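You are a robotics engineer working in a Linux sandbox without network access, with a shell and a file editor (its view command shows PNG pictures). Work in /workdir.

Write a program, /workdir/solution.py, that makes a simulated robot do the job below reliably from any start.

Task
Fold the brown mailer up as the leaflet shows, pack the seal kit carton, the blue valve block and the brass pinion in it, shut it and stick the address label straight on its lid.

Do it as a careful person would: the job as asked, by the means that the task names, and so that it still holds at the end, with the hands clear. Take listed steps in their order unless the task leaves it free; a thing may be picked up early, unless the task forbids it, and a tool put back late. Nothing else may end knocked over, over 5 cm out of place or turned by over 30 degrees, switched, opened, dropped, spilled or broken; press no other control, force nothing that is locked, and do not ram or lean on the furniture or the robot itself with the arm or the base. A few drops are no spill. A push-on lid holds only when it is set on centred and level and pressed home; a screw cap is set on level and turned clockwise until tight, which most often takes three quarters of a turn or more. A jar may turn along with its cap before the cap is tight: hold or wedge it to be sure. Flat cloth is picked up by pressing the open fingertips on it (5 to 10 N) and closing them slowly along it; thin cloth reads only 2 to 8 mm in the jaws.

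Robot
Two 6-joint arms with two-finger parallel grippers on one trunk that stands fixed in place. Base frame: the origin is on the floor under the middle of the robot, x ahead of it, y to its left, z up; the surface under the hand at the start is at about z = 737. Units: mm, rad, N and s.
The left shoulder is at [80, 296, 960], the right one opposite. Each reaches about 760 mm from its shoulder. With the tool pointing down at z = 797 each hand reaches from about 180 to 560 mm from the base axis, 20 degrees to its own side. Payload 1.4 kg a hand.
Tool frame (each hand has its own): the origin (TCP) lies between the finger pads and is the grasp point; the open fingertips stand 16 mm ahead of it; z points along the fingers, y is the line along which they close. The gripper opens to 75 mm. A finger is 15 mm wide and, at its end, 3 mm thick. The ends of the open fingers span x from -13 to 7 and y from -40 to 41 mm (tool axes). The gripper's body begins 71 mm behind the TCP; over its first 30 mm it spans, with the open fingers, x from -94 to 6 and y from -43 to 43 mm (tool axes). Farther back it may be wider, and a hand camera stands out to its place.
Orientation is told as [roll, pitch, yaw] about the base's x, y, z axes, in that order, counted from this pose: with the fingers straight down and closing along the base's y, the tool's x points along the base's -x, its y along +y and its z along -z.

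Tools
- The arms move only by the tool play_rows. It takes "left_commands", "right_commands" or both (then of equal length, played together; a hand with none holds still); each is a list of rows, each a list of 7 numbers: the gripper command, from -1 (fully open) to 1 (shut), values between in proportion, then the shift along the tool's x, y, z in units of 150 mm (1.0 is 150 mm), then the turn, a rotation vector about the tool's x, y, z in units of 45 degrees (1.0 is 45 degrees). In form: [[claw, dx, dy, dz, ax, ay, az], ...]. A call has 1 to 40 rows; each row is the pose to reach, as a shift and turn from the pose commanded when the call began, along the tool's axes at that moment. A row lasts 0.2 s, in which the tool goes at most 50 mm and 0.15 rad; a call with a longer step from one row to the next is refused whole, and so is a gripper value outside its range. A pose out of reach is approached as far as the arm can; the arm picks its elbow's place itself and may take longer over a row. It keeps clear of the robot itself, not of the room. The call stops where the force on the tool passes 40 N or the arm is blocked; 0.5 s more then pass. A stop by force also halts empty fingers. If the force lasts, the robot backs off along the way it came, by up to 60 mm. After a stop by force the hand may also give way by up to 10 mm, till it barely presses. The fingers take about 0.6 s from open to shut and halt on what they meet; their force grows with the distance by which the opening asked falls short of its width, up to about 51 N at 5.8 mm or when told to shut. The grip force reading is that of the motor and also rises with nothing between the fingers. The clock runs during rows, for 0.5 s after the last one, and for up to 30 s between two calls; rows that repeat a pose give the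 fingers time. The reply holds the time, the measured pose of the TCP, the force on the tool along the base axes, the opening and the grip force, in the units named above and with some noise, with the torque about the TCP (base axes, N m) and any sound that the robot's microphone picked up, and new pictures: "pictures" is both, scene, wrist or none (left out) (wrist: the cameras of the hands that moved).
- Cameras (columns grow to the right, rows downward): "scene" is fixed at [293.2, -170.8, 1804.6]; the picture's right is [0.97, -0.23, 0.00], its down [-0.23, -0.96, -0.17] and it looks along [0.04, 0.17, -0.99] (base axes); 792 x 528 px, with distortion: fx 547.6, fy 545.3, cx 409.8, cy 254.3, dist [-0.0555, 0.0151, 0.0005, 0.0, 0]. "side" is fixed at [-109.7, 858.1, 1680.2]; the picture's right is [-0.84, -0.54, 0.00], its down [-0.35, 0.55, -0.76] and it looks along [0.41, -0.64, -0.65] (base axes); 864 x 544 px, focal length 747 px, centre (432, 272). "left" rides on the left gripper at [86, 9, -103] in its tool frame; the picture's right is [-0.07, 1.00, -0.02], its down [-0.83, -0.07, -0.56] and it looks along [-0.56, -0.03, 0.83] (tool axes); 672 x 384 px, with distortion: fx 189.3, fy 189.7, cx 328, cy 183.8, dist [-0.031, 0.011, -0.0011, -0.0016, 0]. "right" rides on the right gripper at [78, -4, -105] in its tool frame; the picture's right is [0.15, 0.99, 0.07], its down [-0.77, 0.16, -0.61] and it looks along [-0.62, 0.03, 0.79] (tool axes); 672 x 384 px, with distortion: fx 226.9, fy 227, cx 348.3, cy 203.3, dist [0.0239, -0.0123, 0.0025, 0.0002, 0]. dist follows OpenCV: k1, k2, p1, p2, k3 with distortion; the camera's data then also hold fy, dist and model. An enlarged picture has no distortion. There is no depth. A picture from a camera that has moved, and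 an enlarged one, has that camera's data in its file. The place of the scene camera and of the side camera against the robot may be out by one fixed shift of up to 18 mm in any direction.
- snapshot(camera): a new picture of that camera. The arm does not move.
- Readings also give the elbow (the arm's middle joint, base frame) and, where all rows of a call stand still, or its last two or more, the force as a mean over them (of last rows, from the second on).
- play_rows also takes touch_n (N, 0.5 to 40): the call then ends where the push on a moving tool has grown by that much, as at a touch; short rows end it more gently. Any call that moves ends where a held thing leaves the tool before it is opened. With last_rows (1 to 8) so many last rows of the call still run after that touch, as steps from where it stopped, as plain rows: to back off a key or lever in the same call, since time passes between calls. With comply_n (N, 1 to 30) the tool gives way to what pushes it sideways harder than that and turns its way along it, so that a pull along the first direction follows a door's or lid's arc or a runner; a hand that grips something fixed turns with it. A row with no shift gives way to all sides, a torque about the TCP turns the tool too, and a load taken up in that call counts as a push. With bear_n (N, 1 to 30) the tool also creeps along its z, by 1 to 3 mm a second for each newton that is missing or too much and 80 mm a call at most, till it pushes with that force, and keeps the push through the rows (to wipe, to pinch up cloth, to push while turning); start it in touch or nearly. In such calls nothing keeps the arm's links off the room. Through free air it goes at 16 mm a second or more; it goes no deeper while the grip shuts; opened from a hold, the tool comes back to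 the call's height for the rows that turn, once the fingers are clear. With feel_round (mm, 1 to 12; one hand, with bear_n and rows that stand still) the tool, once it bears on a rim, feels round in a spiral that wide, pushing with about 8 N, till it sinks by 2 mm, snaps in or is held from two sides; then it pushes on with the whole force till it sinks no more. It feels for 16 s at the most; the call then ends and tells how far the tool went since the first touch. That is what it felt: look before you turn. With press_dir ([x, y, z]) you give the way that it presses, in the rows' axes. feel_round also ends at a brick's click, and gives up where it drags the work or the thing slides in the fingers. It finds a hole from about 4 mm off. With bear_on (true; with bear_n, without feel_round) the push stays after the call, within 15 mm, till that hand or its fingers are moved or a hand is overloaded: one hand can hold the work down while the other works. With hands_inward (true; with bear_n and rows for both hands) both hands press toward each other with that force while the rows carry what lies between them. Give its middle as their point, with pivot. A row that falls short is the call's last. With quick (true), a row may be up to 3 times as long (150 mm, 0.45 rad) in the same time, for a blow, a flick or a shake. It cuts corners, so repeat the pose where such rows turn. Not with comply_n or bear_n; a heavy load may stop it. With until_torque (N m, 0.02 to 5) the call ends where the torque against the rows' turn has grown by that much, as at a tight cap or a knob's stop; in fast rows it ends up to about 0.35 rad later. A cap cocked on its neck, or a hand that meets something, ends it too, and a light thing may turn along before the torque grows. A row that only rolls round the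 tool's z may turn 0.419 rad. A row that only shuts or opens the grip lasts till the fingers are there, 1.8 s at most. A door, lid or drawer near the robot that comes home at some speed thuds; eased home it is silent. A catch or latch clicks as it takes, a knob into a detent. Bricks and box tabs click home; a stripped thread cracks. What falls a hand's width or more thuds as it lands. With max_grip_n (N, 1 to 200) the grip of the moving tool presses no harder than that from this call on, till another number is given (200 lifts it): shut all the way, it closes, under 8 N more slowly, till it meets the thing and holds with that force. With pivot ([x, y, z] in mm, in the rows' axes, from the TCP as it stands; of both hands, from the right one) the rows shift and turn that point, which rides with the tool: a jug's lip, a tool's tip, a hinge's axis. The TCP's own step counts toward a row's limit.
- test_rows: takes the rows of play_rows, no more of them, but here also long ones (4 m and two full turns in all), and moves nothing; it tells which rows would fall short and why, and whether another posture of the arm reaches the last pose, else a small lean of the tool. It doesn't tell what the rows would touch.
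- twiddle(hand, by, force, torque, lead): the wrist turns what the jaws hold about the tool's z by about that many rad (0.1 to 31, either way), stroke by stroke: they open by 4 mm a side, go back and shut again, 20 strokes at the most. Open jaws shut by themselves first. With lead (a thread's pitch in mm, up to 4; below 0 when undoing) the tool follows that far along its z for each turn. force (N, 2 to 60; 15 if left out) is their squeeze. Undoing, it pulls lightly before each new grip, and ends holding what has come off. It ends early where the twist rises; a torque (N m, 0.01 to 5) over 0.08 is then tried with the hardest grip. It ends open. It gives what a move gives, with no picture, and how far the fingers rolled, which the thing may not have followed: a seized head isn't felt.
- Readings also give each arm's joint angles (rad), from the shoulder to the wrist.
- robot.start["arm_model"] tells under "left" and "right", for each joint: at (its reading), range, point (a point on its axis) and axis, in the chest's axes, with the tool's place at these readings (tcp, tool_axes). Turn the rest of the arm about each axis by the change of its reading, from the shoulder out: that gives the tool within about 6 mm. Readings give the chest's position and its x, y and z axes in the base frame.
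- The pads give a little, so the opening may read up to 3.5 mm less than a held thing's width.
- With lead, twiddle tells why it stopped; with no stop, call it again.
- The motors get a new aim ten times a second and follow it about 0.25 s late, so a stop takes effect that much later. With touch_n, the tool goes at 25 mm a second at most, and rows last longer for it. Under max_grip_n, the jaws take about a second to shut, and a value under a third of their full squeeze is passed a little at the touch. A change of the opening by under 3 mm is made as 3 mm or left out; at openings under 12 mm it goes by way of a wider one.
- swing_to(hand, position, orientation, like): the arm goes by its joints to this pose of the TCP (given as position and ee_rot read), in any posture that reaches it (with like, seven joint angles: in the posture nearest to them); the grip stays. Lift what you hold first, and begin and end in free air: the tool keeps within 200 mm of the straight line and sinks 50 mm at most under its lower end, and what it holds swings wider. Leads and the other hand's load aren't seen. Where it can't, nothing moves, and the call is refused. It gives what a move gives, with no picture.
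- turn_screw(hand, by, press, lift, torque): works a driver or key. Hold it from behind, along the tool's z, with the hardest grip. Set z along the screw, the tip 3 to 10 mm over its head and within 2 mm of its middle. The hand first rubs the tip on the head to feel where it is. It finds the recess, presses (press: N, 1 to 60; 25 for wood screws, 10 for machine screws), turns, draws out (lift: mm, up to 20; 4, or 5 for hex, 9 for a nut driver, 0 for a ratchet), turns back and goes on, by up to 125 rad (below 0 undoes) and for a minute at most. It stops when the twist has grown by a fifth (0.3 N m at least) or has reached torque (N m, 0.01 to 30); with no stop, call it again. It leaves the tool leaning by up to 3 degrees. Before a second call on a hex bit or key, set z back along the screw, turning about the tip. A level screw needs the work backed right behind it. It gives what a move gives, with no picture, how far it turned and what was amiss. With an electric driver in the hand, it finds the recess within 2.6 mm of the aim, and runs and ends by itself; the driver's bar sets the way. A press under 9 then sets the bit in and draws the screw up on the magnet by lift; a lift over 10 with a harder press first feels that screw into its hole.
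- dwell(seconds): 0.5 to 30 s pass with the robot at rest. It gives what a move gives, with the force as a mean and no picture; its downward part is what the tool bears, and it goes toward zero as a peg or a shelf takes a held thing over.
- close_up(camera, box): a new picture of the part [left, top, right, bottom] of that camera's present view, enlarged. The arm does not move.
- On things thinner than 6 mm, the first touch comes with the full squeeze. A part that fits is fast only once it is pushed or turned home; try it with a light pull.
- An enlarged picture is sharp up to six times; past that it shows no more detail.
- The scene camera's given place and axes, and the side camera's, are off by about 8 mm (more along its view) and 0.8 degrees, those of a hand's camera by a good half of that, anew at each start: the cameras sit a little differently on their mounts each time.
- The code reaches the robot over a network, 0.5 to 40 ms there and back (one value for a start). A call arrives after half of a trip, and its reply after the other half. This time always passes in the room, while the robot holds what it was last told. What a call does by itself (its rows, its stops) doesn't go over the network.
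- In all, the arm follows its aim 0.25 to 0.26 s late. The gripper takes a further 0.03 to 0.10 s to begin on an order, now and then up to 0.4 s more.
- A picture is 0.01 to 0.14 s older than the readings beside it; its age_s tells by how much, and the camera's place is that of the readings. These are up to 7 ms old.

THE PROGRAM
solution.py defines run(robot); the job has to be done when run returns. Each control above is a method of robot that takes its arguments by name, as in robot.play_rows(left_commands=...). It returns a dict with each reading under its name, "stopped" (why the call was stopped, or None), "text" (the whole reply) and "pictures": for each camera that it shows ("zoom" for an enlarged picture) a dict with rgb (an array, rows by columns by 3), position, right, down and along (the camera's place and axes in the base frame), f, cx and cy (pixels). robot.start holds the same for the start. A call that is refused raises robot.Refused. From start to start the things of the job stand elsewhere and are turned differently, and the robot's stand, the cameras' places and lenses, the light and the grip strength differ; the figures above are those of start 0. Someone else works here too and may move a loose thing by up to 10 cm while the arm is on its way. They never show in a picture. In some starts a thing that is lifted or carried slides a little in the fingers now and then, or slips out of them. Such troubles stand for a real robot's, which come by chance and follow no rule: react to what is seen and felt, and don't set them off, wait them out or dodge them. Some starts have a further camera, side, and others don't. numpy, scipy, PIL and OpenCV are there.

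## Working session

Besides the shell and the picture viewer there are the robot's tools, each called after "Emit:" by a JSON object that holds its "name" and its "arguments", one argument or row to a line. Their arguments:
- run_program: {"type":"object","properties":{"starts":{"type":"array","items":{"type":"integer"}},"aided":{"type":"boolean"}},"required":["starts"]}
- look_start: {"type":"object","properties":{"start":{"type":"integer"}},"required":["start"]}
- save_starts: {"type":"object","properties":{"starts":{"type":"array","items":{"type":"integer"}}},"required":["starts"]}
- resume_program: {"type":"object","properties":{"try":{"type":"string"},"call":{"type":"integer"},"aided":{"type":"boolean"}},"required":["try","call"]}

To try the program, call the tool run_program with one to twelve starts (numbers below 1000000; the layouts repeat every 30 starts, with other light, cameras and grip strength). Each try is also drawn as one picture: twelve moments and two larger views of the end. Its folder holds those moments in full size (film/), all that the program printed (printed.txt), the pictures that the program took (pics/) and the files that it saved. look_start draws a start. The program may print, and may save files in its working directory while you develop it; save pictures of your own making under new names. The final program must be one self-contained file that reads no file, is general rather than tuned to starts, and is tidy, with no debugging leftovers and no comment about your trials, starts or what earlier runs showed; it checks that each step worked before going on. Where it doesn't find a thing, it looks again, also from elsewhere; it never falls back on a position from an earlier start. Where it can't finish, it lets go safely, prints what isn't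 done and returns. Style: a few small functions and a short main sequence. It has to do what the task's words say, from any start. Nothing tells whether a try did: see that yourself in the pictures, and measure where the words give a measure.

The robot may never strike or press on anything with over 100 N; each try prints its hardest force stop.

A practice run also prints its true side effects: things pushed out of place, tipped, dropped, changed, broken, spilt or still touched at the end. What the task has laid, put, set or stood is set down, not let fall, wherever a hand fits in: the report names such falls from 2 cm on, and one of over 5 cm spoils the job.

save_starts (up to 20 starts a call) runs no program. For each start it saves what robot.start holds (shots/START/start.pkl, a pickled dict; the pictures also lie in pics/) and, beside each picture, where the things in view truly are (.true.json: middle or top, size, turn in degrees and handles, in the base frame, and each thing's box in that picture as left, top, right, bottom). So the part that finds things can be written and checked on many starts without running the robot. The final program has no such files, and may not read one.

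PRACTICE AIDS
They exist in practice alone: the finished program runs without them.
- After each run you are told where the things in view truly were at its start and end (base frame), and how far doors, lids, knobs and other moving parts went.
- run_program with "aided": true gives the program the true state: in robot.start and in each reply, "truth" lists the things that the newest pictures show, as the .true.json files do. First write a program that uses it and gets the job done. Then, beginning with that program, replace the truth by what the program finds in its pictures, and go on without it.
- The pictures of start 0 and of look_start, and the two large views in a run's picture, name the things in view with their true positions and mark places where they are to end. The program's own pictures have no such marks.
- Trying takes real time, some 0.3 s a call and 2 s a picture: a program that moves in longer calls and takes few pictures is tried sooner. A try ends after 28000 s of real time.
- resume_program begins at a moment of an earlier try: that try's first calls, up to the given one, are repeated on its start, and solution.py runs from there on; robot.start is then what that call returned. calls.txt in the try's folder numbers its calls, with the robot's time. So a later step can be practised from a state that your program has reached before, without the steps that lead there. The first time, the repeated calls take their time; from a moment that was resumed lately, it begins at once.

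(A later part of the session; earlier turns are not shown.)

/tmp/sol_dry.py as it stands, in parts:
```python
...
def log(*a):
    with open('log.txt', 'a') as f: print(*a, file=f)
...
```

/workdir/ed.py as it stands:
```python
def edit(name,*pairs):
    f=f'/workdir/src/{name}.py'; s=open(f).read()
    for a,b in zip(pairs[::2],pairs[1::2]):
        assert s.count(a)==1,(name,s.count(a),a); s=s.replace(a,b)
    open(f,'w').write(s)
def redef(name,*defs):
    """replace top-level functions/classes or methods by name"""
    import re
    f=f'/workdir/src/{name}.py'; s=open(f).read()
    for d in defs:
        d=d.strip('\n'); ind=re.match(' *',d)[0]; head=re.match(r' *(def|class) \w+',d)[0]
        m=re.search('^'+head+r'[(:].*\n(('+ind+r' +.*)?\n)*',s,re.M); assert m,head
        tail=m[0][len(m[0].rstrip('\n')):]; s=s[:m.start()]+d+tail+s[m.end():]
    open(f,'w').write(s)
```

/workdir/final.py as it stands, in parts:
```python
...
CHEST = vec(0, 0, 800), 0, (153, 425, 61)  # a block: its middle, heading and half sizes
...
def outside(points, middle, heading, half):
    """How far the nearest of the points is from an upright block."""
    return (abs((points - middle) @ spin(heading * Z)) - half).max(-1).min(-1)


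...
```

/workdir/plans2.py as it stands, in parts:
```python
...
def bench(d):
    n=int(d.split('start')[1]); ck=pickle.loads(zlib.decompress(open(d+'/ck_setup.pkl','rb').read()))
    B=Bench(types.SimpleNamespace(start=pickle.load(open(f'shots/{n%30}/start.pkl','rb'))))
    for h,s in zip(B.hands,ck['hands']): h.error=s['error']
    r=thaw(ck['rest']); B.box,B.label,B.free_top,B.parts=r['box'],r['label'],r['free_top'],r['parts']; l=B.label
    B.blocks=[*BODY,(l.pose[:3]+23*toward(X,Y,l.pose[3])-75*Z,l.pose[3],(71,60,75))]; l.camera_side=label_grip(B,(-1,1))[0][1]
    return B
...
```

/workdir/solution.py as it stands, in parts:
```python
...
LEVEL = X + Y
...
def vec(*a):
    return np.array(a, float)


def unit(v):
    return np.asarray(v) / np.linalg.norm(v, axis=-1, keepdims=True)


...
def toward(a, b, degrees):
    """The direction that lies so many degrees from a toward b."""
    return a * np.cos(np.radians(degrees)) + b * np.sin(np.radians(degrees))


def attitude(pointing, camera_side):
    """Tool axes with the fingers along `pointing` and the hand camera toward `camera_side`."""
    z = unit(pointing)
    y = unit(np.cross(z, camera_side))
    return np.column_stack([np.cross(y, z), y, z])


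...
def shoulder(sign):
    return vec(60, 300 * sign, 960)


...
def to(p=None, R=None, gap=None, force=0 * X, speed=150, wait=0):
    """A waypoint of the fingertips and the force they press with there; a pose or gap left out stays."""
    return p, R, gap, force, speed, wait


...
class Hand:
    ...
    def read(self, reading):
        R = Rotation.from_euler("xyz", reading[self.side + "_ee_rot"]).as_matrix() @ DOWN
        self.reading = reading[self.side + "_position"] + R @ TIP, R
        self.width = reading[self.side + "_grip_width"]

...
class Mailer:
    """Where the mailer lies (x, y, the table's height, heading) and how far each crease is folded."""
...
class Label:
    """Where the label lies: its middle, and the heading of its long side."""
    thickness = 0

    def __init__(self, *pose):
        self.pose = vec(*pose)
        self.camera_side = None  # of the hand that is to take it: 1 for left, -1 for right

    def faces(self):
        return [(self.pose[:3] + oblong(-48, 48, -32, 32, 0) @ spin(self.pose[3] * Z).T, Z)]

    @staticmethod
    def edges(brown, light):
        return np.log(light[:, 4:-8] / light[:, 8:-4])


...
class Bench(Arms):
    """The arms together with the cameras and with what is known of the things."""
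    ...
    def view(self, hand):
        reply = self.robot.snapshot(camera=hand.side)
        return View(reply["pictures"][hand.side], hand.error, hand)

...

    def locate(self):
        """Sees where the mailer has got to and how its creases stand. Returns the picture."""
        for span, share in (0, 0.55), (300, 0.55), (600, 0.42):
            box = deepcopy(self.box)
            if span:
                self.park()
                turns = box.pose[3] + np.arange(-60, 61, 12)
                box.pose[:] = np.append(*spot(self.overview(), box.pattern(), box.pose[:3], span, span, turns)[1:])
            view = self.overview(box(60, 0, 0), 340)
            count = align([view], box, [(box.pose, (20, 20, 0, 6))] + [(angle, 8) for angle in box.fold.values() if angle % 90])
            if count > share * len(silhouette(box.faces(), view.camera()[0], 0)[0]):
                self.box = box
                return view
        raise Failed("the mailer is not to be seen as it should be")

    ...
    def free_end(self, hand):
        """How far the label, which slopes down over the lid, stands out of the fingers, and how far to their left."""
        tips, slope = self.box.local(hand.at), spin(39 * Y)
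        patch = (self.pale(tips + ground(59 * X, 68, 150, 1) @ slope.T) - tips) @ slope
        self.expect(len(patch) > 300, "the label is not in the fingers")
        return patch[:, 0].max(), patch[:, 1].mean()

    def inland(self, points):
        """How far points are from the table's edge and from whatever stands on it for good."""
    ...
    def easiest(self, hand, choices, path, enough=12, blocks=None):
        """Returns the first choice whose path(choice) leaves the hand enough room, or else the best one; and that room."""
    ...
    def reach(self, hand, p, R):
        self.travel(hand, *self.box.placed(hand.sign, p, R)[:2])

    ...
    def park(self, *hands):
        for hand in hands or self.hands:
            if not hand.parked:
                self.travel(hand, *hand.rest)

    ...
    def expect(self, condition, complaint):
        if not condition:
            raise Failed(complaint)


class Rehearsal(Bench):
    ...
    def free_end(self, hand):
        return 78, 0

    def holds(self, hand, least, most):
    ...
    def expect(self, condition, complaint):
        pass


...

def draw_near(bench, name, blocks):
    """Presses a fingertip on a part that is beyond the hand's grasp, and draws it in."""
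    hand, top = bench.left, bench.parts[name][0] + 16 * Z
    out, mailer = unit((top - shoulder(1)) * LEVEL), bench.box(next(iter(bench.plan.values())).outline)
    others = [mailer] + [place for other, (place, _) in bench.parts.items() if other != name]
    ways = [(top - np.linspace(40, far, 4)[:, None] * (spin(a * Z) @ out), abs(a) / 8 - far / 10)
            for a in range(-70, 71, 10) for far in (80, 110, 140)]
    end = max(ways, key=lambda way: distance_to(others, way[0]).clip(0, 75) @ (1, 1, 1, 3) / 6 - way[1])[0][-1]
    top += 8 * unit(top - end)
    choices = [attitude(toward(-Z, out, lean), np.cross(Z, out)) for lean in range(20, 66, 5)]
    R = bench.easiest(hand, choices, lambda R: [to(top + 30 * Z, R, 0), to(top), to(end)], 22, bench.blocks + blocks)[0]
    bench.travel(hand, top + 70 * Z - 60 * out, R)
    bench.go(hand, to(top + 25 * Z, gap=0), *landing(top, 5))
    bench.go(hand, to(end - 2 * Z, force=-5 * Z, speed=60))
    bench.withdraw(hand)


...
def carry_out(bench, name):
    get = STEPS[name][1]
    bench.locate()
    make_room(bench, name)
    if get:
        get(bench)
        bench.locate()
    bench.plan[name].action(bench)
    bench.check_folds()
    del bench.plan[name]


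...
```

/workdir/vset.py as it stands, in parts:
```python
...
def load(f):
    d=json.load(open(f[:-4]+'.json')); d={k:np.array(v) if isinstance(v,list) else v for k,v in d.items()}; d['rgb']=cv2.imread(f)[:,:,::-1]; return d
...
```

```bash
cd /workdir && python3 - <<'E'
exec(open('/workdir/ed.py').read())
edit('bench','''    def locate(self):
        """Sees where the mailer has got to and how its creases stand. Returns the picture."""''','''    def locate(self, hands_free=True):
        """Sees where the mailer has got to and how its creases stand; free hands get out of the view. Returns the picture."""''',
'''            if span:
                self.park()
''','''            if span and hands_free:
                self.park()
            if span:
''','''        """How far the label, which slopes down over the lid, stands out of the fingers, and how far to their left."""
''','''        """How far the label, which slopes down over the lid, stands out of the fingers, and how far to their left.
        Where the arm hides it, it is taken to sit as it was gripped."""
''','''        self.expect(len(patch) > 300, "the label is not in the fingers")
        log('  free end', len(patch), patch[:, 0].max().round(), patch[:, 1].mean().round(1))  #DEV
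        return patch[:, 0].max(), patch[:, 1].mean()
''','''        log('  free end', len(patch), len(patch) and (patch[:, 0].max().round(), patch[:, 1].mean().round(1)))  #DEV
        return (patch[:, 0].max(), patch[:, 1].mean()) if len(patch) > 1800 else Label.free_end
''','''        return 78, 0
''','''        return Label.free_end
''')
edit('model','''    thickness = 0
''','''    thickness, free_end = 0, (78, 0)
''')
edit('main','''        get(bench)
        bench.locate()
''','''        get(bench)
        with suppress(Failed):  # the loaded arm may hide the mailer
            bench.locate(hands_free=False)
''')
edit('pack','''def draw_near(bench, name, blocks):
    """Presses a fingertip on a part that is beyond the hand's grasp, and draws it in."""
    hand, top = bench.left, bench.parts[name][0] + 16 * Z
    out, mailer = unit((top - shoulder(1)) * LEVEL), bench.box(next(iter(bench.plan.values())).outline)
''','''def draw_in(bench, name, blocks):
    """Presses a fingertip on a part that is too far off to be grasped, or too near the robot's chest, and draws it into reach."""
    hand, top = bench.left, bench.parts[name][0] + 16 * Z
    out = unit((top - shoulder(1)) * LEVEL) if top[0] > 280 else -X
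    mailer = bench.box(next(iter(bench.plan.values())).outline)
''','        draw_near(bench, name, blocks)','        draw_in(bench, name, blocks)')
E
./mk; cat > t11.py <<'E'
exec(open('solution.py').read())
np.set_printoptions(precision=2,suppress=True,linewidth=200)
class R_: start=pickle.load(open('shots/0/start.pkl','rb'))
b=Bench(R_); b.box=Mailer(370,-35,733,-10); hand=b.left
for x in range(170,281,15):
    o=[]
    for y in range(120,721,60):
        top=vec(x,y,749)-8*X; out=-X; end=top+110*X
        choices = [attitude(toward(-Z, out, lean), s*np.cross(Z, out)) for lean in range(20, 66, 5) for s in (1,)]
        f=lambda R: [to(top+70*Z-60*out,R,0),to(top + 30 * Z, R, 0), to(top), to(end)]
        R,sp=b.easiest(hand, choices, f, 22)
        choices = [attitude(toward(-Z, out, lean), s*np.cross(Z, out)) for lean in range(20, 66, 5) for s in (1,-1)]
        R2,sp2=b.easiest(hand, choices, f, 22)
        o.append('%3.0f(%2.0f)/%3.0f'%(sp,np.degrees(np.arccos(-R[2,2])),sp2))
    print(x,*o)
E
python3 t11.py
```

```text
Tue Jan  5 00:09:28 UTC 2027
170  -1(55)/ -1  -1(55)/ -1  -1(60)/ -1  -1(55)/ -1  -1(55)/ -1  -1(55)/ -1  18(25)/ 18  20(25)/ 20  23(20)/ 23  15(20)/ 15  -9(20)/ -9
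185   6(45)/  6   6(45)/  6   6(45)/  6   6(45)/  6   6(45)/  6   6(45)/  6  18(20)/ 18  22(20)/ 22  21(20)/ 21  11(20)/ 11  -9(20)/ -9
200   6(45)/ 14  13(35)/ 14  14(35)/ 14  14(35)/ 14  14(35)/ 14  14(35)/ 14  18(20)/ 18  25(20)/ 25  19(20)/ 19   6(20)/  6  -9(20)/ -9
215   6(40)/ 21  14(35)/ 21  21(25)/ 21  21(25)/ 21  21(25)/ 21  21(25)/ 21  21(25)/ 21  23(20)/ 23  17(20)/ 17   2(20)/  2  -9(20)/ -9
230   7(40)/ 25  13(30)/ 27  24(20)/ 24  27(20)/ 27  27(20)/ 27  27(20)/ 27  25(20)/ 25  21(20)/ 21  15(20)/ 15  -9(20)/ -9  -9(20)/ -9
245   6(35)/ 23  14(30)/ 25  24(20)/ 24  27(20)/ 27  26(20)/ 26  25(20)/ 25  23(20)/ 23  19(20)/ 19  12(20)/ 12  -9(20)/ -9  -9(20)/ -9
260   7(35)/ 21  14(30)/ 23  24(20)/ 24  25(20)/ 25  25(20)/ 25  23(20)/ 23  21(20)/ 21  17(20)/ 17   7(20)/  7 -12(20)/-12 -10(20)/-10
275   6(30)/ 19  14(25)/ 22  24(20)/ 24  24(20)/ 24  23(20)/ 23  22(20)/ 22  19(20)/ 19  14(20)/ 14   1(20)/  1 -12(20)/-12 -10(20)/-10
```

```bash
cd /workdir && python3 - <<'E'
exec(open('/workdir/ed.py').read())
edit('pack','''    out = unit((top - shoulder(1)) * LEVEL) if top[0] > 280 else -X
''','''    out = unit((top - shoulder(1)) * LEVEL) if outside([top], *CHEST) > 110 else -X
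''')
E
./mk; cat sm
```

```text
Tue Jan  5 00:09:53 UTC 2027
#!/bin/bash
# sm RUNPREFIX : summary
cd /workdir; date; for d in $(ls -d runs/$1* | sort -V); do echo "# $d: $(grep '^== ' $d/log.txt | tail -n 1), drags $(( $(grep -c '^\[drag' $d/log.txt) / 2 )), lifts $(grep -c '^\[lift' $d/log.txt), presses $(grep -c '^\[sq' $d/log.txt)"; grep -E '^(RETRY|EXC|VERDICT|NOTE)' $d/log.txt | sed 's/  */ /g' | cut -c1-${2:-260}; done
```

Emit:
{"name": "run_program", "arguments": {
  "starts": [217,218,780007,222,223,224,225,226,227,228,229,230],
  "aided": true
}}

```text
start 217: the program ran to its end; ended at 839 s after 507 calls; force stops 0; side effects: none; picture: runs/098_start217/film.png
truly, at the start (base frame, mm): brown mailer middle [370.0, -35.0, 734.0], turned -100.0 degrees; seal kit carton middle [682.0, 190.0, 741.0], turned -86.0 degrees; brown mailer inside top [374.0, -36.0, 736.0], turned -100.0 degrees; blue valve block middle [361.0, 331.0, 740.0], turned 4.0 degrees; brass pinion middle [291.0, 307.0, 741.0], turned 102.0 degrees; address label middle [365.0, -475.0, 808.0], turned -114.0 degrees; brown mailer left inner wall middle [408.0, 186.0, 734.0], turned to 0.0 degrees (shut 90.0, open 0.0); brown mailer left wall top middle [402.0, 147.0, 734.0], turned to 0.0 degrees (shut 90.0, open 0.0); brown mailer front wall middle [269.0, -17.0, 734.0], turned to 0.0 degrees (shut 90.0, open 0.0); brown mailer left outer wall middle [395.0, 108.0, 734.0], turned to 0.0 degrees (shut 90.0, open 0.0); brown mailer left front ear middle [293.0, 115.0, 734.0], turned to -0.0 degrees (shut 90.0, open 0.0); brown mailer right outer wall middle [345.0, -178.0, 734.0], turned to -0.0 degrees (shut 90.0, open 0.0); brown mailer right front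 ear middle [246.0, -151.0, 734.0], turned to -0.0 degrees (shut 90.0, open 0.0); brown mailer right wall top middle [338.0, -217.0, 734.0], turned to 0.0 degrees (shut 90.0, open 0.0); brown mailer back wall middle [471.0, -53.0, 734.0], turned to -0.0 degrees (shut 90.0, open 0.0); brown mailer right back ear middle [447.0, -186.0, 734.0], turned to 0.0 degrees (shut 90.0, open 0.0)
truly, at the end (base frame, mm): brown mailer middle [431.0, -24.0, 734.0], turned -99.0 degrees; seal kit carton middle [421.0, -67.0, 744.0], turned -10.0 degrees; brown mailer inside top [435.0, -24.0, 736.0], turned -99.0 degrees; blue valve block middle [439.0, 30.0, 743.0], turned -10.0 degrees; brass pinion middle [424.0, -2.0, 744.0], turned -3.0 degrees; address label middle [432.0, -25.0, 807.0], turned -99.0 degrees; label feeder middle [397.0, -489.0, 770.0], turned -114.0 degrees
truly, parts that move: brown mailer left inner wall turns from 90 (shut) to 0 (open) degrees: 0 at the start, -0.7 to 103.9 on the way, 98.5 at the end; brown mailer left wall top turns from 90 (shut) to 0 (open) degrees: 0 at the start, -1.2 to 97.2 on the way, 80.9 at the end; brown mailer front wall turns from 90 (shut) to 0 (open) degrees: 0 at the start, 0 to 148.5 on the way, 89.3 at the end; brown mailer left outer wall turns from 90 (shut) to 0 (open) degrees: 0 at the start, -5.6 to 90.1 on the way, 89.7 at the end; brown mailer left front ear turns from 90 (shut) to 0 (open) degrees: -0 at the start, -33.2 to 157.6 on the way, 89.6 at the end; brown mailer right outer wall turns from 90 (shut) to 0 (open) degrees: -0 at the start, -6.6 to 90.3 on the way, 89.7 at the end; brown mailer right front ear turns from 90 (shut) to 0 (open) degrees: -0 at the start, -32.9 to 159.5 on the way, 89.6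 at the end; brown mailer right wall top turns from 90 (shut) to 0 (open) degrees: 0 at the start, -1.5 to 99.5 on the way, 83.2 at the end

start 218: the program ran to its end; ended at 794 s after 484 calls; force stops 0; side effects: none; picture: runs/098_start218/film.png
truly, at the start (base frame, mm): brown mailer middle [347.0, 216.0, 741.0], turned -86.0 degrees; seal kit carton middle [601.0, 447.0, 747.0], turned 86.0 degrees; brown mailer inside top [351.0, 216.0, 742.0], turned -86.0 degrees; blue valve block middle [457.0, 568.0, 747.0], turned -110.0 degrees; brass pinion middle [258.0, 573.0, 747.0], turned 55.0 degrees; address label middle [633.0, -50.0, 814.0], turned -107.0 degrees; brown mailer right front ear middle [255.0, 73.0, 741.0], turned to -0.0 degrees (shut 90.0, open 0.0); brown mailer left outer wall middle [336.0, 360.0, 741.0], turned to 0.0 degrees (shut 90.0, open 0.0); brown mailer left front ear middle [235.0, 343.0, 741.0], turned to -0.0 degrees (shut 90.0, open 0.0); brown mailer left wall top middle [333.0, 400.0, 741.0], turned to 0.0 degrees (shut 90.0, open 0.0); brown mailer right outer wall middle [357.0, 71.0, 741.0], turned to -0.0 degrees (shut 90.0, open 0.0); brown mailer right wall top middle [360.0, 31.0, 741.0], turned to 0.0 degrees (shut 90.0, open 0.0); brown mailer left inner wall middle [330.0, 439.0, 741.0], turned to 0.0 degrees (shut 90.0, open 0.0); brown mailer right inner wall middle [363.0, -8.0, 741.0], turned to 0.0 degrees (shut 90.0, open 0.0); brown mailer front wall middle [244.0, 208.0, 741.0], turned to 0.0 degrees (shut 90.0, open 0.0); brown mailer left back ear middle [438.0, 358.0, 741.0], turned to 0.0 degrees (shut 90.0, open 0.0)
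truly, at the end (base frame, mm): brown mailer middle [418.0, 6.0, 741.0], turned -86.0 degrees; seal kit carton middle [424.0, -37.0, 750.0], turned 4.0 degrees; brown mailer inside top [422.0, 6.0, 742.0], turned -86.0 degrees; blue valve block middle [417.0, 55.0, 750.0], turned -176.0 degrees; brass pinion middle [409.0, 18.0, 750.0], turned -3.0 degrees; address label middle [394.0, 7.0, 813.0], turned -85.0 degrees
truly, parts that move: brown mailer right front ear turns from 90 (shut) to 0 (open) degrees: -0 at the start, -20.6 to 159.3 on the way, 89.6 at the end; brown mailer left outer wall turns from 90 (shut) to 0 (open) degrees: 0 at the start, -5.7 to 90.3 on the way, 89.7 at the end; brown mailer left front ear turns from 90 (shut) to 0 (open) degrees: -0 at the start, -19.6 to 159 on the way, 89.6 at the end; brown mailer left wall top turns from 90 (shut) to 0 (open) degrees: 0 at the start, -1.4 to 88.4 on the way, 79.2 at the end; brown mailer right outer wall turns from 90 (shut) to 0 (open) degrees: -0 at the start, -5.5 to 90.3 on the way, 89.7 at the end; brown mailer right wall top turns from 90 (shut) to 0 (open) degrees: 0 at the start, -0.9 to 99.4 on the way, 79.7 at the end; brown mailer left inner wall turns from 90 (shut) to 0 (open) degrees: 0 at the start, -1 to 110.6 on the way, 100.1 at the end; brown mailer right inner wall turns from 90 (shut) to 0 (open) degrees: 0 at the start, -0.5 to 108.4 on the way, 99.6 at the end

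start 780007: the program ran to its end; ended at 839 s after 503 calls; force stops 0; side effects: none; picture: runs/098_start780007/film.png
truly, at the start (base frame, mm): brown mailer middle [370.0, -35.0, 734.0], turned -100.0 degrees; seal kit carton middle [682.0, 190.0, 741.0], turned -86.0 degrees; brown mailer inside top [374.0, -36.0, 736.0], turned -100.0 degrees; blue valve block middle [361.0, 331.0, 740.0], turned 4.0 degrees; brass pinion middle [291.0, 307.0, 741.0], turned 102.0 degrees; address label middle [365.0, -475.0, 808.0], turned -114.0 degrees; brown mailer left wall top middle [402.0, 147.0, 734.0], turned to 0.0 degrees (shut 90.0, open 0.0); brown mailer left inner wall middle [408.0, 186.0, 734.0], turned to 0.0 degrees (shut 90.0, open 0.0); brown mailer left outer wall middle [395.0, 108.0, 734.0], turned to 0.0 degrees (shut 90.0, open 0.0); brown mailer left front ear middle [293.0, 115.0, 734.0], turned to -0.0 degrees (shut 90.0, open 0.0); brown mailer front wall middle [269.0, -17.0, 734.0], turned to 0.0 degrees (shut 90.0, open 0.0); brown mailer right outer wall middle [345.0, -178.0, 734.0], turned to -0.0 degrees (shut 90.0, open 0.0); brown mailer right front ear middle [246.0, -151.0, 734.0], turned to -0.0 degrees (shut 90.0, open 0.0); brown mailer right wall top middle [338.0, -217.0, 734.0], turned to 0.0 degrees (shut 90.0, open 0.0); brown mailer back wall middle [471.0, -53.0, 734.0], turned to -0.0 degrees (shut 90.0, open 0.0); brown mailer right back ear middle [447.0, -186.0, 734.0], turned to 0.0 degrees (shut 90.0, open 0.0)
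truly, at the end (base frame, mm): brown mailer middle [438.0, -16.0, 734.0], turned -88.0 degrees; seal kit carton middle [440.0, -61.0, 744.0], turned 0.0 degrees; brown mailer inside top [442.0, -16.0, 736.0], turned -88.0 degrees; blue valve block middle [437.0, 34.0, 743.0], turned 2.0 degrees; brass pinion middle [428.0, -4.0, 744.0], turned 0.0 degrees; address label middle [428.0, -33.0, 806.0], turned -89.0 degrees; label feeder middle [397.0, -489.0, 770.0], turned -114.0 degrees
truly, parts that move: brown mailer left wall top turns from 90 (shut) to 0 (open) degrees: 0 at the start, -1.5 to 99.4 on the way, 81.9 at the end; brown mailer left inner wall turns from 90 (shut) to 0 (open) degrees: 0 at the start, -0.9 to 104.9 on the way, 97.5 at the end; brown mailer left outer wall turns from 90 (shut) to 0 (open) degrees: 0 at the start, -6.4 to 90.3 on the way, 89.7 at the end; brown mailer left front ear turns from 90 (shut) to 0 (open) degrees: -0 at the start, -40.4 to 157.1 on the way, 89.6 at the end; brown mailer front wall turns from 90 (shut) to 0 (open) degrees: 0 at the start, 0 to 149.9 on the way, 89.3 at the end; brown mailer right outer wall turns from 90 (shut) to 0 (open) degrees: -0 at the start, -6.5 to 90.1 on the way, 89.7 at the end; brown mailer right front ear turns from 90 (shut) to 0 (open) degrees: -0 at the start, -40.3 to 161.1 on the way, 89.6 at the end; brown mailer right wall top turns from 90 (shut) to 0 (open) degrees: 0 at the start, -1.4 to 99.2 on the way, 81.1 at the end

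start 222: the program ran to its end; ended at 739 s after 449 calls; force stops 0; side effects: none; picture: runs/098_start222/film.png
truly, at the start (base frame, mm): brown mailer middle [384.0, 35.0, 740.0], turned -104.0 degrees; seal kit carton middle [296.0, 448.0, 747.0], turned 64.0 degrees; brown mailer inside top [388.0, 34.0, 742.0], turned -104.0 degrees; blue valve block middle [552.0, 380.0, 747.0], turned -43.0 degrees; brass pinion middle [458.0, 562.0, 747.0], turned -136.0 degrees; address label middle [471.0, -331.0, 814.0], turned -85.0 degrees; brown mailer front wall middle [284.0, 60.0, 740.0], turned to 0.0 degrees (shut 90.0, open 0.0); brown mailer right front ear middle [253.0, -72.0, 740.0], turned to -0.0 degrees (shut 90.0, open 0.0); brown mailer right outer wall middle [350.0, -106.0, 740.0], turned to -0.0 degrees (shut 90.0, open 0.0); brown mailer right wall top middle [340.0, -144.0, 740.0], turned to 0.0 degrees (shut 90.0, open 0.0); brown mailer right inner wall middle [331.0, -183.0, 740.0], turned to 0.0 degrees (shut 90.0, open 0.0); brown mailer left front ear middle [318.0, 191.0, 740.0], turned to -0.0 degrees (shut 90.0, open 0.0); brown mailer left inner wall middle [438.0, 253.0, 740.0], turned to 0.0 degrees (shut 90.0, open 0.0); brown mailer right back ear middle [451.0, -120.0, 740.0], turned to 0.0 degrees (shut 90.0, open 0.0); brown mailer back wall middle [484.0, 11.0, 740.0], turned to -0.0 degrees (shut 90.0, open 0.0); brown mailer left wall top middle [428.0, 215.0, 740.0], turned to 0.0 degrees (shut 90.0, open 0.0)
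truly, at the end (base frame, mm): brown mailer middle [421.0, -24.0, 740.0], turned -92.0 degrees; seal kit carton middle [419.0, -68.0, 750.0], turned -2.0 degrees; brown mailer inside top [425.0, -24.0, 742.0], turned -92.0 degrees; blue valve block middle [419.0, 24.0, 750.0], turned -2.0 degrees; brass pinion middle [412.0, -11.0, 750.0], turned 173.0 degrees; address label middle [424.0, -25.0, 813.0], turned -92.0 degrees
truly, parts that move: brown mailer front wall turns from 90 (shut) to 0 (open) degrees: 0 at the start, 0 to 150 on the way, 89.3 at the end; brown mailer right front ear turns from 90 (shut) to 0 (open) degrees: -0 at the start, -40.3 to 157.9 on the way, 89.6 at the end; brown mailer right outer wall turns from 90 (shut) to 0 (open) degrees: -0 at the start, -6 to 90.2 on the way, 89.7 at the end; brown mailer right wall top turns from 90 (shut) to 0 (open) degrees: 0 at the start, -1.2 to 99.3 on the way, 83.6 at the end; brown mailer right inner wall turns from 90 (shut) to 0 (open) degrees: 0 at the start, -0.7 to 108.7 on the way, 95.8 at the end; brown mailer left front ear turns from 90 (shut) to 0 (open) degrees: -0 at the start, -40.4 to 160 on the way, 89.6 at the end; brown mailer left inner wall turns from 90 (shut) to 0 (open) degrees: 0 at the start, -0.7 to 105.7 on the way, 98.9 at the end; brown mailer right back ear turns from 90 (shut) to 0 (open) degrees: 0 at the start, 0 to 155.3 on the way, 89.6 at the end

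start 223: the program ran to its end; ended at 805 s after 493 calls; force stops 0; side effects: none; picture: runs/098_start223/film.png
truly, at the start (base frame, mm): brown mailer middle [393.0, 132.0, 734.0], turned -92.0 degrees; seal kit carton middle [435.0, 606.0, 741.0], turned 18.0 degrees; brown mailer inside top [397.0, 132.0, 736.0], turned -92.0 degrees; blue valve block middle [522.0, 374.0, 740.0], turned -59.0 degrees; brass pinion middle [489.0, 482.0, 741.0], turned 99.0 degrees; address label middle [695.0, -192.0, 808.0], turned -50.0 degrees; brown mailer right front ear middle [287.0, 0.0, 734.0], turned to -0.0 degrees (shut 90.0, open 0.0); brown mailer left front ear middle [296.0, 270.0, 734.0], turned to -0.0 degrees (shut 90.0, open 0.0); brown mailer left wall top middle [399.0, 317.0, 734.0], turned to 0.0 degrees (shut 90.0, open 0.0); brown mailer left inner wall middle [400.0, 356.0, 734.0], turned to 0.0 degrees (shut 90.0, open 0.0); brown mailer left outer wall middle [398.0, 277.0, 734.0], turned to 0.0 degrees (shut 90.0, open 0.0); brown mailer front wall middle [290.0, 135.0, 734.0], turned to 0.0 degrees (shut 90.0, open 0.0); brown mailer right outer wall middle [389.0, -13.0, 734.0], turned to -0.0 degrees (shut 90.0, open 0.0); brown mailer right wall top middle [388.0, -53.0, 734.0], turned to 0.0 degrees (shut 90.0, open 0.0); brown mailer right inner wall middle [386.0, -92.0, 734.0], turned to 0.0 degrees (shut 90.0, open 0.0); brown mailer left back ear middle [499.0, 264.0, 734.0], turned to 0.0 degrees (shut 90.0, open 0.0)
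truly, at the end (base frame, mm): brown mailer middle [449.0, -24.0, 734.0], turned -80.0 degrees; seal kit carton middle [454.0, -66.0, 744.0], turned 10.0 degrees; blue valve block middle [439.0, 28.0, 743.0], turned 9.0 degrees; brass pinion middle [441.0, -14.0, 744.0], turned 39.0 degrees; address label middle [450.0, -25.0, 807.0], turned -80.0 degrees
truly, parts that move: brown mailer right front ear turns from 90 (shut) to 0 (open) degrees: -0 at the start, -33.4 to 157.6 on the way, 89.6 at the end; brown mailer left front ear turns from 90 (shut) to 0 (open) degrees: -0 at the start, -33.7 to 157.2 on the way, 89.6 at the end; brown mailer left wall top turns from 90 (shut) to 0 (open) degrees: 0 at the start, -1.3 to 98 on the way, 81.4 at the end; brown mailer left inner wall turns from 90 (shut) to 0 (open) degrees: 0 at the start, -0.9 to 105.2 on the way, 98 at the end; brown mailer left outer wall turns from 90 (shut) to 0 (open) degrees: 0 at the start, -5.5 to 90.3 on the way, 89.7 at the end; brown mailer front wall turns from 90 (shut) to 0 (open) degrees: 0 at the start, 0 to 148.3 on the way, 89.3 at the end; brown mailer right outer wall turns from 90 (shut) to 0 (open) degrees: -0 at the start, -6.4 to 90 on the way, 89.6 at the end; brown mailer right wall top turns from 90 (shut) to 0 (open) degrees: 0 at the start, -1.3 to 98.8 on the way, 85 at the end

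start 224: the program ran to its end; ended at 845 s after 523 calls; force stops 0; side effects: none; picture: runs/098_start224/film.png
truly, at the start (base frame, mm): brown mailer middle [363.0, 14.0, 742.0], turned -71.0 degrees; seal kit carton middle [321.0, 329.0, 749.0], turned -116.0 degrees; brown mailer inside top [367.0, 15.0, 744.0], turned -71.0 degrees; blue valve block middle [248.0, 364.0, 749.0], turned -90.0 degrees; brass pinion middle [452.0, 252.0, 749.0], turned -105.0 degrees; address label middle [494.0, -359.0, 816.0], turned -52.0 degrees; brown mailer left wall top middle [304.0, 189.0, 742.0], turned to 0.0 degrees (shut 90.0, open 0.0); brown mailer left inner wall middle [291.0, 226.0, 742.0], turned to 0.0 degrees (shut 90.0, open 0.0); brown mailer left outer wall middle [317.0, 151.0, 742.0], turned to 0.0 degrees (shut 90.0, open 0.0); brown mailer left back ear middle [416.0, 174.0, 742.0], turned to 0.0 degrees (shut 90.0, open 0.0); brown mailer left front ear middle [224.0, 109.0, 742.0], turned to -0.0 degrees (shut 90.0, open 0.0); brown mailer left lid wing middle [518.0, 198.0, 742.0], turned to 0.0 degrees (shut 90.0, open 0.0); brown mailer back wall middle [461.0, 47.0, 742.0], turned to -0.0 degrees (shut 90.0, open 0.0); label feeder middle [522.0, -337.0, 778.0], turned -52.0 degrees; brown mailer front wall middle [266.0, -19.0, 742.0], turned to 0.0 degrees (shut 90.0, open 0.0); brown mailer lid middle [557.0, 79.0, 742.0], turned to -0.0 degrees (shut 90.0, open 0.0)
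truly, at the end (base frame, mm): brown mailer middle [449.0, 36.0, 742.0], turned -75.0 degrees; seal kit carton middle [460.0, -7.0, 752.0], turned -164.0 degrees; brown mailer inside top [453.0, 37.0, 744.0], turned -75.0 degrees; blue valve block middle [438.0, 84.0, 752.0], turned -166.0 degrees; brass pinion middle [442.0, 42.0, 752.0], turned -137.0 degrees; address label middle [450.0, 34.0, 815.0], turned -74.0 degrees
truly, parts that move: brown mailer left wall top turns from 90 (shut) to 0 (open) degrees: 0 at the start, -1.5 to 98.1 on the way, 81 at the end; brown mailer left inner wall turns from 90 (shut) to 0 (open) degrees: 0 at the start, -1.1 to 106.3 on the way, 98.3 at the end; brown mailer left outer wall turns from 90 (shut) to 0 (open) degrees: 0 at the start, -5.9 to 90.3 on the way, 89.7 at the end; brown mailer left back ear turns from 90 (shut) to 0 (open) degrees: 0 at the start, 0 to 157.2 on the way, 89.6 at the end; brown mailer left front ear turns from 90 (shut) to 0 (open) degrees: -0 at the start, -42.6 to 158.9 on the way, 89.6 at the end; brown mailer left lid wing turns from 90 (shut) to 0 (open) degrees: 0 at the start, -1.4 to 172 on the way, 103.1 at the end; brown mailer back wall turns from 90 (shut) to 0 (open) degrees: -0 at the start, -0 to 91.1 on the way, 90.9 at the end; brown mailer front wall turns from 90 (shut) to 0 (open) degrees: 0 at the start, 0 to 150.6 on the way, 89.4 at the end

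start 225: the program ran to its end; ended at 825 s after 501 calls; force stops 0; side effects: none; picture: runs/098_start225/film.png
truly, at the start (base frame, mm): brown mailer middle [370.0, 93.0, 742.0], turned -89.0 degrees; seal kit carton middle [642.0, 348.0, 748.0], turned 19.0 degrees; brown mailer inside top [374.0, 93.0, 743.0], turned -89.0 degrees; blue valve block middle [472.0, 306.0, 749.0], turned 133.0 degrees; brass pinion middle [411.0, 444.0, 748.0], turned -44.0 degrees; address label middle [349.0, -419.0, 815.0], turned -71.0 degrees; brown mailer right front ear middle [272.0, -45.0, 742.0], turned to -0.0 degrees (shut 90.0, open 0.0); brown mailer left inner wall middle [364.0, 317.0, 742.0], turned to 0.0 degrees (shut 90.0, open 0.0); brown mailer left wall top middle [365.0, 277.0, 742.0], turned to 0.0 degrees (shut 90.0, open 0.0); brown mailer left outer wall middle [366.0, 237.0, 742.0], turned to 0.0 degrees (shut 90.0, open 0.0); brown mailer front wall middle [267.0, 90.0, 742.0], turned to 0.0 degrees (shut 90.0, open 0.0); brown mailer left front ear middle [265.0, 225.0, 742.0], turned to -0.0 degrees (shut 90.0, open 0.0); brown mailer right outer wall middle [374.0, -52.0, 742.0], turned to -0.0 degrees (shut 90.0, open 0.0); brown mailer right wall top middle [375.0, -92.0, 742.0], turned to 0.0 degrees (shut 90.0, open 0.0); brown mailer right inner wall middle [376.0, -132.0, 742.0], turned to 0.0 degrees (shut 90.0, open 0.0); brown mailer left back ear middle [468.0, 230.0, 742.0], turned to 0.0 degrees (shut 90.0, open 0.0)
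truly, at the end (base frame, mm): brown mailer middle [435.0, 20.0, 742.0], turned -75.0 degrees; seal kit carton middle [446.0, -22.0, 751.0], turned 15.0 degrees; brown mailer inside top [439.0, 21.0, 743.0], turned -75.0 degrees; blue valve block middle [421.0, 72.0, 752.0], turned -166.0 degrees; brass pinion middle [426.0, 31.0, 751.0], turned -67.0 degrees; address label middle [436.0, 18.0, 814.0], turned -75.0 degrees; label feeder middle [382.0, -408.0, 778.0], turned -71.0 degrees
truly, parts that move: brown mailer right front ear turns from 90 (shut) to 0 (open) degrees: -0 at the start, -32.8 to 157 on the way, 89.6 at the end; brown mailer left inner wall turns from 90 (shut) to 0 (open) degrees: 0 at the start, -0.9 to 109.3 on the way, 98.1 at the end; brown mailer left wall top turns from 90 (shut) to 0 (open) degrees: 0 at the start, -1.4 to 98.9 on the way, 81.3 at the end; brown mailer left outer wall turns from 90 (shut) to 0 (open) degrees: 0 at the start, -6.4 to 90.2 on the way, 89.7 at the end; brown mailer front wall turns from 90 (shut) to 0 (open) degrees: 0 at the start, 0 to 148.3 on the way, 89.3 at the end; brown mailer left front ear turns from 90 (shut) to 0 (open) degrees: -0 at the start, -32.6 to 159.5 on the way, 89.6 at the end; brown mailer right outer wall turns from 90 (shut) to 0 (open) degrees: -0 at the start, -7.1 to 90.3 on the way, 89.7 at the end; brown mailer right wall top turns from 90 (shut) to 0 (open) degrees: 0 at the start, -1.4 to 99.4 on the way, 80 at the end

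start 226: the program ran to its end; ended at 861 s after 509 calls; force stops 0; side effects: none; picture: runs/098_start226/film.png
truly, at the start (base frame, mm): brown mailer middle [252.0, 132.0, 749.0], turned -73.0 degrees; seal kit carton middle [213.0, 532.0, 755.0], turned -9.0 degrees; brown mailer inside top [256.0, 133.0, 750.0], turned -73.0 degrees; blue valve block middle [458.0, 412.0, 756.0], turned 28.0 degrees; brass pinion middle [454.0, 484.0, 756.0], turned 26.0 degrees; address label middle [348.0, -360.0, 822.0], turned -63.0 degrees; brown mailer right outer wall middle [294.0, -7.0, 749.0], turned to -0.0 degrees (shut 90.0, open 0.0); brown mailer right wall top middle [305.0, -45.0, 749.0], turned to 0.0 degrees (shut 90.0, open 0.0); brown mailer right front ear middle [193.0, -27.0, 749.0], turned to -0.0 degrees (shut 90.0, open 0.0); brown mailer right inner wall middle [316.0, -83.0, 749.0], turned to 0.0 degrees (shut 90.0, open 0.0); brown mailer right back ear middle [388.0, 32.0, 749.0], turned to 0.0 degrees (shut 90.0, open 0.0); brown mailer front wall middle [153.0, 102.0, 749.0], turned to 0.0 degrees (shut 90.0, open 0.0); brown mailer back wall middle [351.0, 162.0, 749.0], turned to -0.0 degrees (shut 90.0, open 0.0); brown mailer left wall top middle [198.0, 309.0, 749.0], turned to 0.0 degrees (shut 90.0, open 0.0); brown mailer left inner wall middle [187.0, 347.0, 749.0], turned to 0.0 degrees (shut 90.0, open 0.0); brown mailer left outer wall middle [210.0, 271.0, 749.0], turned to 0.0 degrees (shut 90.0, open 0.0)
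truly, at the end (base frame, mm): brown mailer middle [407.0, 40.0, 749.0], turned -70.0 degrees; seal kit carton middle [420.0, -2.0, 758.0], turned 19.0 degrees; brown mailer inside top [411.0, 42.0, 750.0], turned -70.0 degrees; blue valve block middle [389.0, 88.0, 759.0], turned 20.0 degrees; brass pinion middle [398.0, 49.0, 759.0], turned 24.0 degrees; address label middle [409.0, 41.0, 822.0], turned -70.0 degrees
truly, parts that move: brown mailer right outer wall turns from 90 (shut) to 0 (open) degrees: -0 at the start, -6.6 to 90.3 on the way, 89.7 at the end; brown mailer right wall top turns from 90 (shut) to 0 (open) degrees: 0 at the start, -1.4 to 99.5 on the way, 80.1 at the end; brown mailer right front ear turns from 90 (shut) to 0 (open) degrees: -0 at the start, -23.2 to 159.1 on the way, 89.6 at the end; brown mailer right inner wall turns from 90 (shut) to 0 (open) degrees: 0 at the start, -0.9 to 102.2 on the way, 99.2 at the end; brown mailer right back ear turns from 90 (shut) to 0 (open) degrees: 0 at the start, 0 to 155.3 on the way, 89.6 at the end; brown mailer front wall turns from 90 (shut) to 0 (open) degrees: 0 at the start, 0 to 145.3 on the way, 89.4 at the end; brown mailer back wall turns from 90 (shut) to 0 (open) degrees: -0 at the start, -0 to 91.1 on the way, 90.9 at the end; brown mailer left wall top turns from 90 (shut) to 0 (open) degrees: 0 at the start, -1.1 to 86.6 on the way, 82.5 at the end

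start 227: the program ran to its end; ended at 771 s after 469 calls; force stops 0; side effects: none; picture: runs/098_start227/film.png
truly, at the start (base frame, mm): brown mailer middle [334.0, -25.0, 746.0], turned -76.0 degrees; seal kit carton middle [594.0, 393.0, 753.0], turned -43.0 degrees; brown mailer inside top [338.0, -24.0, 747.0], turned -76.0 degrees; blue valve block middle [390.0, 244.0, 752.0], turned -166.0 degrees; brass pinion middle [470.0, 312.0, 752.0], turned 55.0 degrees; address label middle [443.0, -427.0, 819.0], turned -101.0 degrees; brown mailer left inner wall middle [279.0, 192.0, 746.0], turned to 0.0 degrees (shut 90.0, open 0.0); brown mailer front wall middle [235.0, -50.0, 746.0], turned to 0.0 degrees (shut 90.0, open 0.0); brown mailer left wall top middle [289.0, 154.0, 746.0], turned to 0.0 degrees (shut 90.0, open 0.0); brown mailer left outer wall middle [299.0, 116.0, 746.0], turned to 0.0 degrees (shut 90.0, open 0.0); brown mailer left back ear middle [400.0, 131.0, 746.0], turned to 0.0 degrees (shut 90.0, open 0.0); brown mailer right front ear middle [269.0, -181.0, 746.0], turned to -0.0 degrees (shut 90.0, open 0.0); brown mailer right outer wall middle [370.0, -166.0, 746.0], turned to -0.0 degrees (shut 90.0, open 0.0); brown mailer left front ear middle [202.0, 81.0, 746.0], turned to -0.0 degrees (shut 90.0, open 0.0); brown mailer right wall top middle [380.0, -204.0, 746.0], turned to 0.0 degrees (shut 90.0, open 0.0); brown mailer back wall middle [434.0, 0.0, 746.0], turned to -0.0 degrees (shut 90.0, open 0.0)
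truly, at the end (base frame, mm): brown mailer middle [438.0, 19.0, 746.0], turned -81.0 degrees; seal kit carton middle [443.0, -26.0, 756.0], turned 9.0 degrees; brown mailer inside top [442.0, 19.0, 747.0], turned -81.0 degrees; blue valve block middle [429.0, 67.0, 755.0], turned -172.0 degrees; brass pinion middle [432.0, 28.0, 755.0], turned 48.0 degrees; address label middle [438.0, 16.0, 818.0], turned -81.0 degrees
truly, parts that move: brown mailer left inner wall turns from 90 (shut) to 0 (open) degrees: 0 at the start, -0.7 to 107.8 on the way, 97.9 at the end; brown mailer front wall turns from 90 (shut) to 0 (open) degrees: 0 at the start, 0 to 149.1 on the way, 89.3 at the end; brown mailer left wall top turns from 90 (shut) to 0 (open) degrees: 0 at the start, -1.3 to 98.1 on the way, 81.4 at the end; brown mailer left outer wall turns from 90 (shut) to 0 (open) degrees: 0 at the start, -5.3 to 90.1 on the way, 89.7 at the end; brown mailer left back ear turns from 90 (shut) to 0 (open) degrees: 0 at the start, 0 to 156.2 on the way, 89.6 at the end; brown mailer right front ear turns from 90 (shut) to 0 (open) degrees: -0 at the start, -36.8 to 159.9 on the way, 89.6 at the end; brown mailer right outer wall turns from 90 (shut) to 0 (open) degrees: -0 at the start, -7.3 to 90.3 on the way, 89.7 at the end; brown mailer left front ear turns from 90 (shut) to 0 (open) degrees: -0 at the start, -37 to 158.7 on the way, 89.6 at the end

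start 228: the program ran to its end; ended at 801 s after 503 calls; force stops 0; side effects: none; picture: runs/098_start228/film.png
truly, at the start (base frame, mm): brown mailer middle [471.0, -160.0, 739.0], turned -14.0 degrees; seal kit carton middle [484.0, 259.0, 746.0], turned 49.0 degrees; brown mailer inside top [472.0, -156.0, 741.0], turned -14.0 degrees; blue valve block middle [345.0, 196.0, 746.0], turned -17.0 degrees; brass pinion middle [588.0, 262.0, 746.0], turned -21.0 degrees; address label middle [443.0, -501.0, 813.0], turned -132.0 degrees; brown mailer left lid wing middle [399.0, 69.0, 739.0], turned to 0.0 degrees (shut 90.0, open 0.0); label feeder middle [469.0, -524.0, 775.0], turned -132.0 degrees; brown mailer left back ear middle [364.0, -29.0, 739.0], turned to 0.0 degrees (shut 90.0, open 0.0); brown mailer left inner wall middle [254.0, -106.0, 739.0], turned to 0.0 degrees (shut 90.0, open 0.0); brown mailer left wall top middle [292.0, -116.0, 739.0], turned to 0.0 degrees (shut 90.0, open 0.0); brown mailer left outer wall middle [331.0, -125.0, 739.0], turned to -0.0 degrees (shut 90.0, open 0.0); brown mailer left front ear middle [316.0, -226.0, 739.0], turned to -0.0 degrees (shut 90.0, open 0.0); brown mailer lid middle [520.0, 39.0, 739.0], turned to 0.0 degrees (shut 90.0, open 0.0); brown mailer back wall middle [496.0, -59.0, 739.0], turned to -0.0 degrees (shut 90.0, open 0.0); brown mailer front wall middle [447.0, -259.0, 739.0], turned to 0.0 degrees (shut 90.0, open 0.0)
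truly, at the end (base frame, mm): brown mailer middle [405.0, -7.0, 739.0], turned -87.0 degrees; seal kit carton middle [410.0, -51.0, 749.0], turned 3.0 degrees; brown mailer inside top [409.0, -6.0, 741.0], turned -87.0 degrees; blue valve block middle [405.0, 41.0, 749.0], turned 3.0 degrees; brass pinion middle [403.0, -3.0, 749.0], turned -97.0 degrees; address label middle [406.0, -10.0, 812.0], turned -87.0 degrees
truly, parts that move: brown mailer left lid wing turns from 90 (shut) to 0 (open) degrees: 0 at the start, 0 to 172 on the way, 103.2 at the end; brown mailer left back ear turns from 90 (shut) to 0 (open) degrees: 0 at the start, 0 to 154.5 on the way, 89.6 at the end; brown mailer left inner wall turns from 90 (shut) to 0 (open) degrees: 0 at the start, -0.8 to 106.4 on the way, 98.4 at the end; brown mailer left wall top turns from 90 (shut) to 0 (open) degrees: 0 at the start, -1.3 to 98 on the way, 81 at the end; brown mailer left outer wall turns from 90 (shut) to 0 (open) degrees: -0 at the start, -5.7 to 90.3 on the way, 89.7 at the end; brown mailer left front ear turns from 90 (shut) to 0 (open) degrees: -0 at the start, -36.5 to 156.8 on the way, 89.6 at the end; brown mailer lid turns from 90 (shut) to 0 (open) degrees: 0 at the start, -3 to 91 on the way, 91 at the end; brown mailer back wall turns from 90 (shut) to 0 (open) degrees: -0 at the start, -0 to 91.1 on the way, 91 at the end

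start 229: the program ran to its end; ended at 857 s after 509 calls; force stops 0; side effects: none; picture: runs/098_start229/film.png
truly, at the start (base frame, mm): brown mailer middle [264.0, -83.0, 737.0], turned -96.0 degrees; seal kit carton middle [299.0, 236.0, 743.0], turned 71.0 degrees; brown mailer inside top [267.0, -83.0, 738.0], turned -96.0 degrees; blue valve block middle [414.0, 262.0, 743.0], turned 177.0 degrees; brass pinion middle [572.0, 254.0, 743.0], turned 87.0 degrees; address label middle [385.0, -507.0, 810.0], turned -71.0 degrees; brown mailer right outer wall middle [247.0, -227.0, 737.0], turned to -0.0 degrees (shut 90.0, open 0.0); brown mailer right back ear middle [349.0, -228.0, 737.0], turned to 0.0 degrees (shut 90.0, open 0.0); brown mailer back wall middle [366.0, -94.0, 737.0], turned to -0.0 degrees (shut 90.0, open 0.0); brown mailer right wall top middle [243.0, -266.0, 737.0], turned to 0.0 degrees (shut 90.0, open 0.0); brown mailer right front ear middle [147.0, -206.0, 737.0], turned to -0.0 degrees (shut 90.0, open 0.0); brown mailer right inner wall middle [238.0, -306.0, 737.0], turned to 0.0 degrees (shut 90.0, open 0.0); brown mailer front wall middle [161.0, -71.0, 737.0], turned to 0.0 degrees (shut 90.0, open 0.0); brown mailer right lid wing middle [453.0, -230.0, 737.0], turned to 0.0 degrees (shut 90.0, open 0.0); brown mailer lid middle [467.0, -106.0, 737.0], turned to -0.0 degrees (shut 90.0, open 0.0); brown mailer left back ear middle [380.0, 40.0, 737.0], turned to 0.0 degrees (shut 90.0, open 0.0)
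truly, at the end (base frame, mm): brown mailer middle [438.0, -17.0, 737.0], turned -74.0 degrees; seal kit carton middle [449.0, -59.0, 746.0], turned 16.0 degrees; brown mailer inside top [442.0, -16.0, 738.0], turned -74.0 degrees; blue valve block middle [423.0, 30.0, 746.0], turned -166.0 degrees; brass pinion middle [430.0, -11.0, 746.0], turned 52.0 degrees; address label middle [438.0, -21.0, 809.0], turned -74.0 degrees
truly, parts that move: brown mailer right outer wall turns from 90 (shut) to 0 (open) degrees: -0 at the start, -7 to 90.3 on the way, 89.7 at the end; brown mailer right back ear turns from 90 (shut) to 0 (open) degrees: 0 at the start, 0 to 157.4 on the way, 89.6 at the end; brown mailer back wall turns from 90 (shut) to 0 (open) degrees: -0 at the start, -0 to 91.1 on the way, 91 at the end; brown mailer right wall top turns from 90 (shut) to 0 (open) degrees: 0 at the start, -1.6 to 99.4 on the way, 80 at the end; brown mailer right front ear turns from 90 (shut) to 0 (open) degrees: -0 at the start, -21.1 to 155.9 on the way, 89.6 at the end; brown mailer right inner wall turns from 90 (shut) to 0 (open) degrees: 0 at the start, -1 to 106.6 on the way, 99.3 at the end; brown mailer front wall turns from 90 (shut) to 0 (open) degrees: 0 at the start, 0 to 144.1 on the way, 89.3 at the end; brown mailer right lid wing turns from 90 (shut) to 0 (open) degrees: 0 at the start, 0 to 172 on the way, 103.1 at the end

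start 230: the program ran to its end; ended at 822 s after 503 calls; force stops 0; side effects: none; picture: runs/098_start230/film.png
truly, at the start (base frame, mm): brown mailer middle [414.0, -131.0, 738.0], turned -103.0 degrees; seal kit carton middle [449.0, 311.0, 745.0], turned 6.0 degrees; brown mailer inside top [418.0, -132.0, 740.0], turned -103.0 degrees; blue valve block middle [613.0, 108.0, 745.0], turned 14.0 degrees; brass pinion middle [464.0, 188.0, 745.0], turned -50.0 degrees; address label middle [426.0, -537.0, 812.0], turned -88.0 degrees; brown mailer right front ear middle [286.0, -240.0, 738.0], turned to -0.0 degrees (shut 90.0, open 0.0); brown mailer right outer wall middle [383.0, -272.0, 738.0], turned to -0.0 degrees (shut 90.0, open 0.0); brown mailer left front ear middle [345.0, 23.0, 738.0], turned to -0.0 degrees (shut 90.0, open 0.0); brown mailer right wall top middle [374.0, -311.0, 738.0], turned to 0.0 degrees (shut 90.0, open 0.0); brown mailer front wall middle [314.0, -108.0, 738.0], turned to 0.0 degrees (shut 90.0, open 0.0); brown mailer right inner wall middle [365.0, -350.0, 738.0], turned to 0.0 degrees (shut 90.0, open 0.0); brown mailer left inner wall middle [463.0, 88.0, 738.0], turned to 0.0 degrees (shut 90.0, open 0.0); brown mailer left wall top middle [455.0, 50.0, 738.0], turned to 0.0 degrees (shut 90.0, open 0.0); brown mailer left outer wall middle [446.0, 11.0, 738.0], turned to 0.0 degrees (shut 90.0, open 0.0); brown mailer right back ear middle [484.0, -285.0, 738.0], turned to 0.0 degrees (shut 90.0, open 0.0)
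truly, at the end (base frame, mm): brown mailer middle [442.0, 0.0, 738.0], turned -74.0 degrees; seal kit carton middle [457.0, -38.0, 748.0], turned 17.0 degrees; brown mailer inside top [446.0, 1.0, 740.0], turned -74.0 degrees; blue valve block middle [431.0, 50.0, 748.0], turned 15.0 degrees; brass pinion middle [438.0, 4.0, 748.0], turned -67.0 degrees; address label middle [441.0, -2.0, 811.0], turned -75.0 degrees
truly, parts that move: brown mailer right front ear turns from 90 (shut) to 0 (open) degrees: -0 at the start, -36.7 to 156.6 on the way, 89.6 at the end; brown mailer right outer wall turns from 90 (shut) to 0 (open) degrees: -0 at the start, -6.4 to 90.2 on the way, 89.7 at the end; brown mailer left front ear turns from 90 (shut) to 0 (open) degrees: -0 at the start, -36.4 to 157.2 on the way, 89.6 at the end; brown mailer right wall top turns from 90 (shut) to 0 (open) degrees: 0 at the start, -1.4 to 99.3 on the way, 80.5 at the end; brown mailer front wall turns from 90 (shut) to 0 (open) degrees: 0 at the start, 0 to 149.1 on the way, 89.3 at the end; brown mailer right inner wall turns from 90 (shut) to 0 (open) degrees: 0 at the start, -0.9 to 104.2 on the way, 98.9 at the end; brown mailer left inner wall turns from 90 (shut) to 0 (open) degrees: 0 at the start, -0.7 to 109.2 on the way, 96.9 at the end; brown mailer left wall top turns from 90 (shut) to 0 (open) degrees: 0 at the start, -1.3 to 98 on the way, 82.5 at the end
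```

```bash
cd /workdir && ./sm 096 200
```

```text
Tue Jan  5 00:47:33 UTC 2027ls: cannot access 'runs/096*': No such file or directory
```

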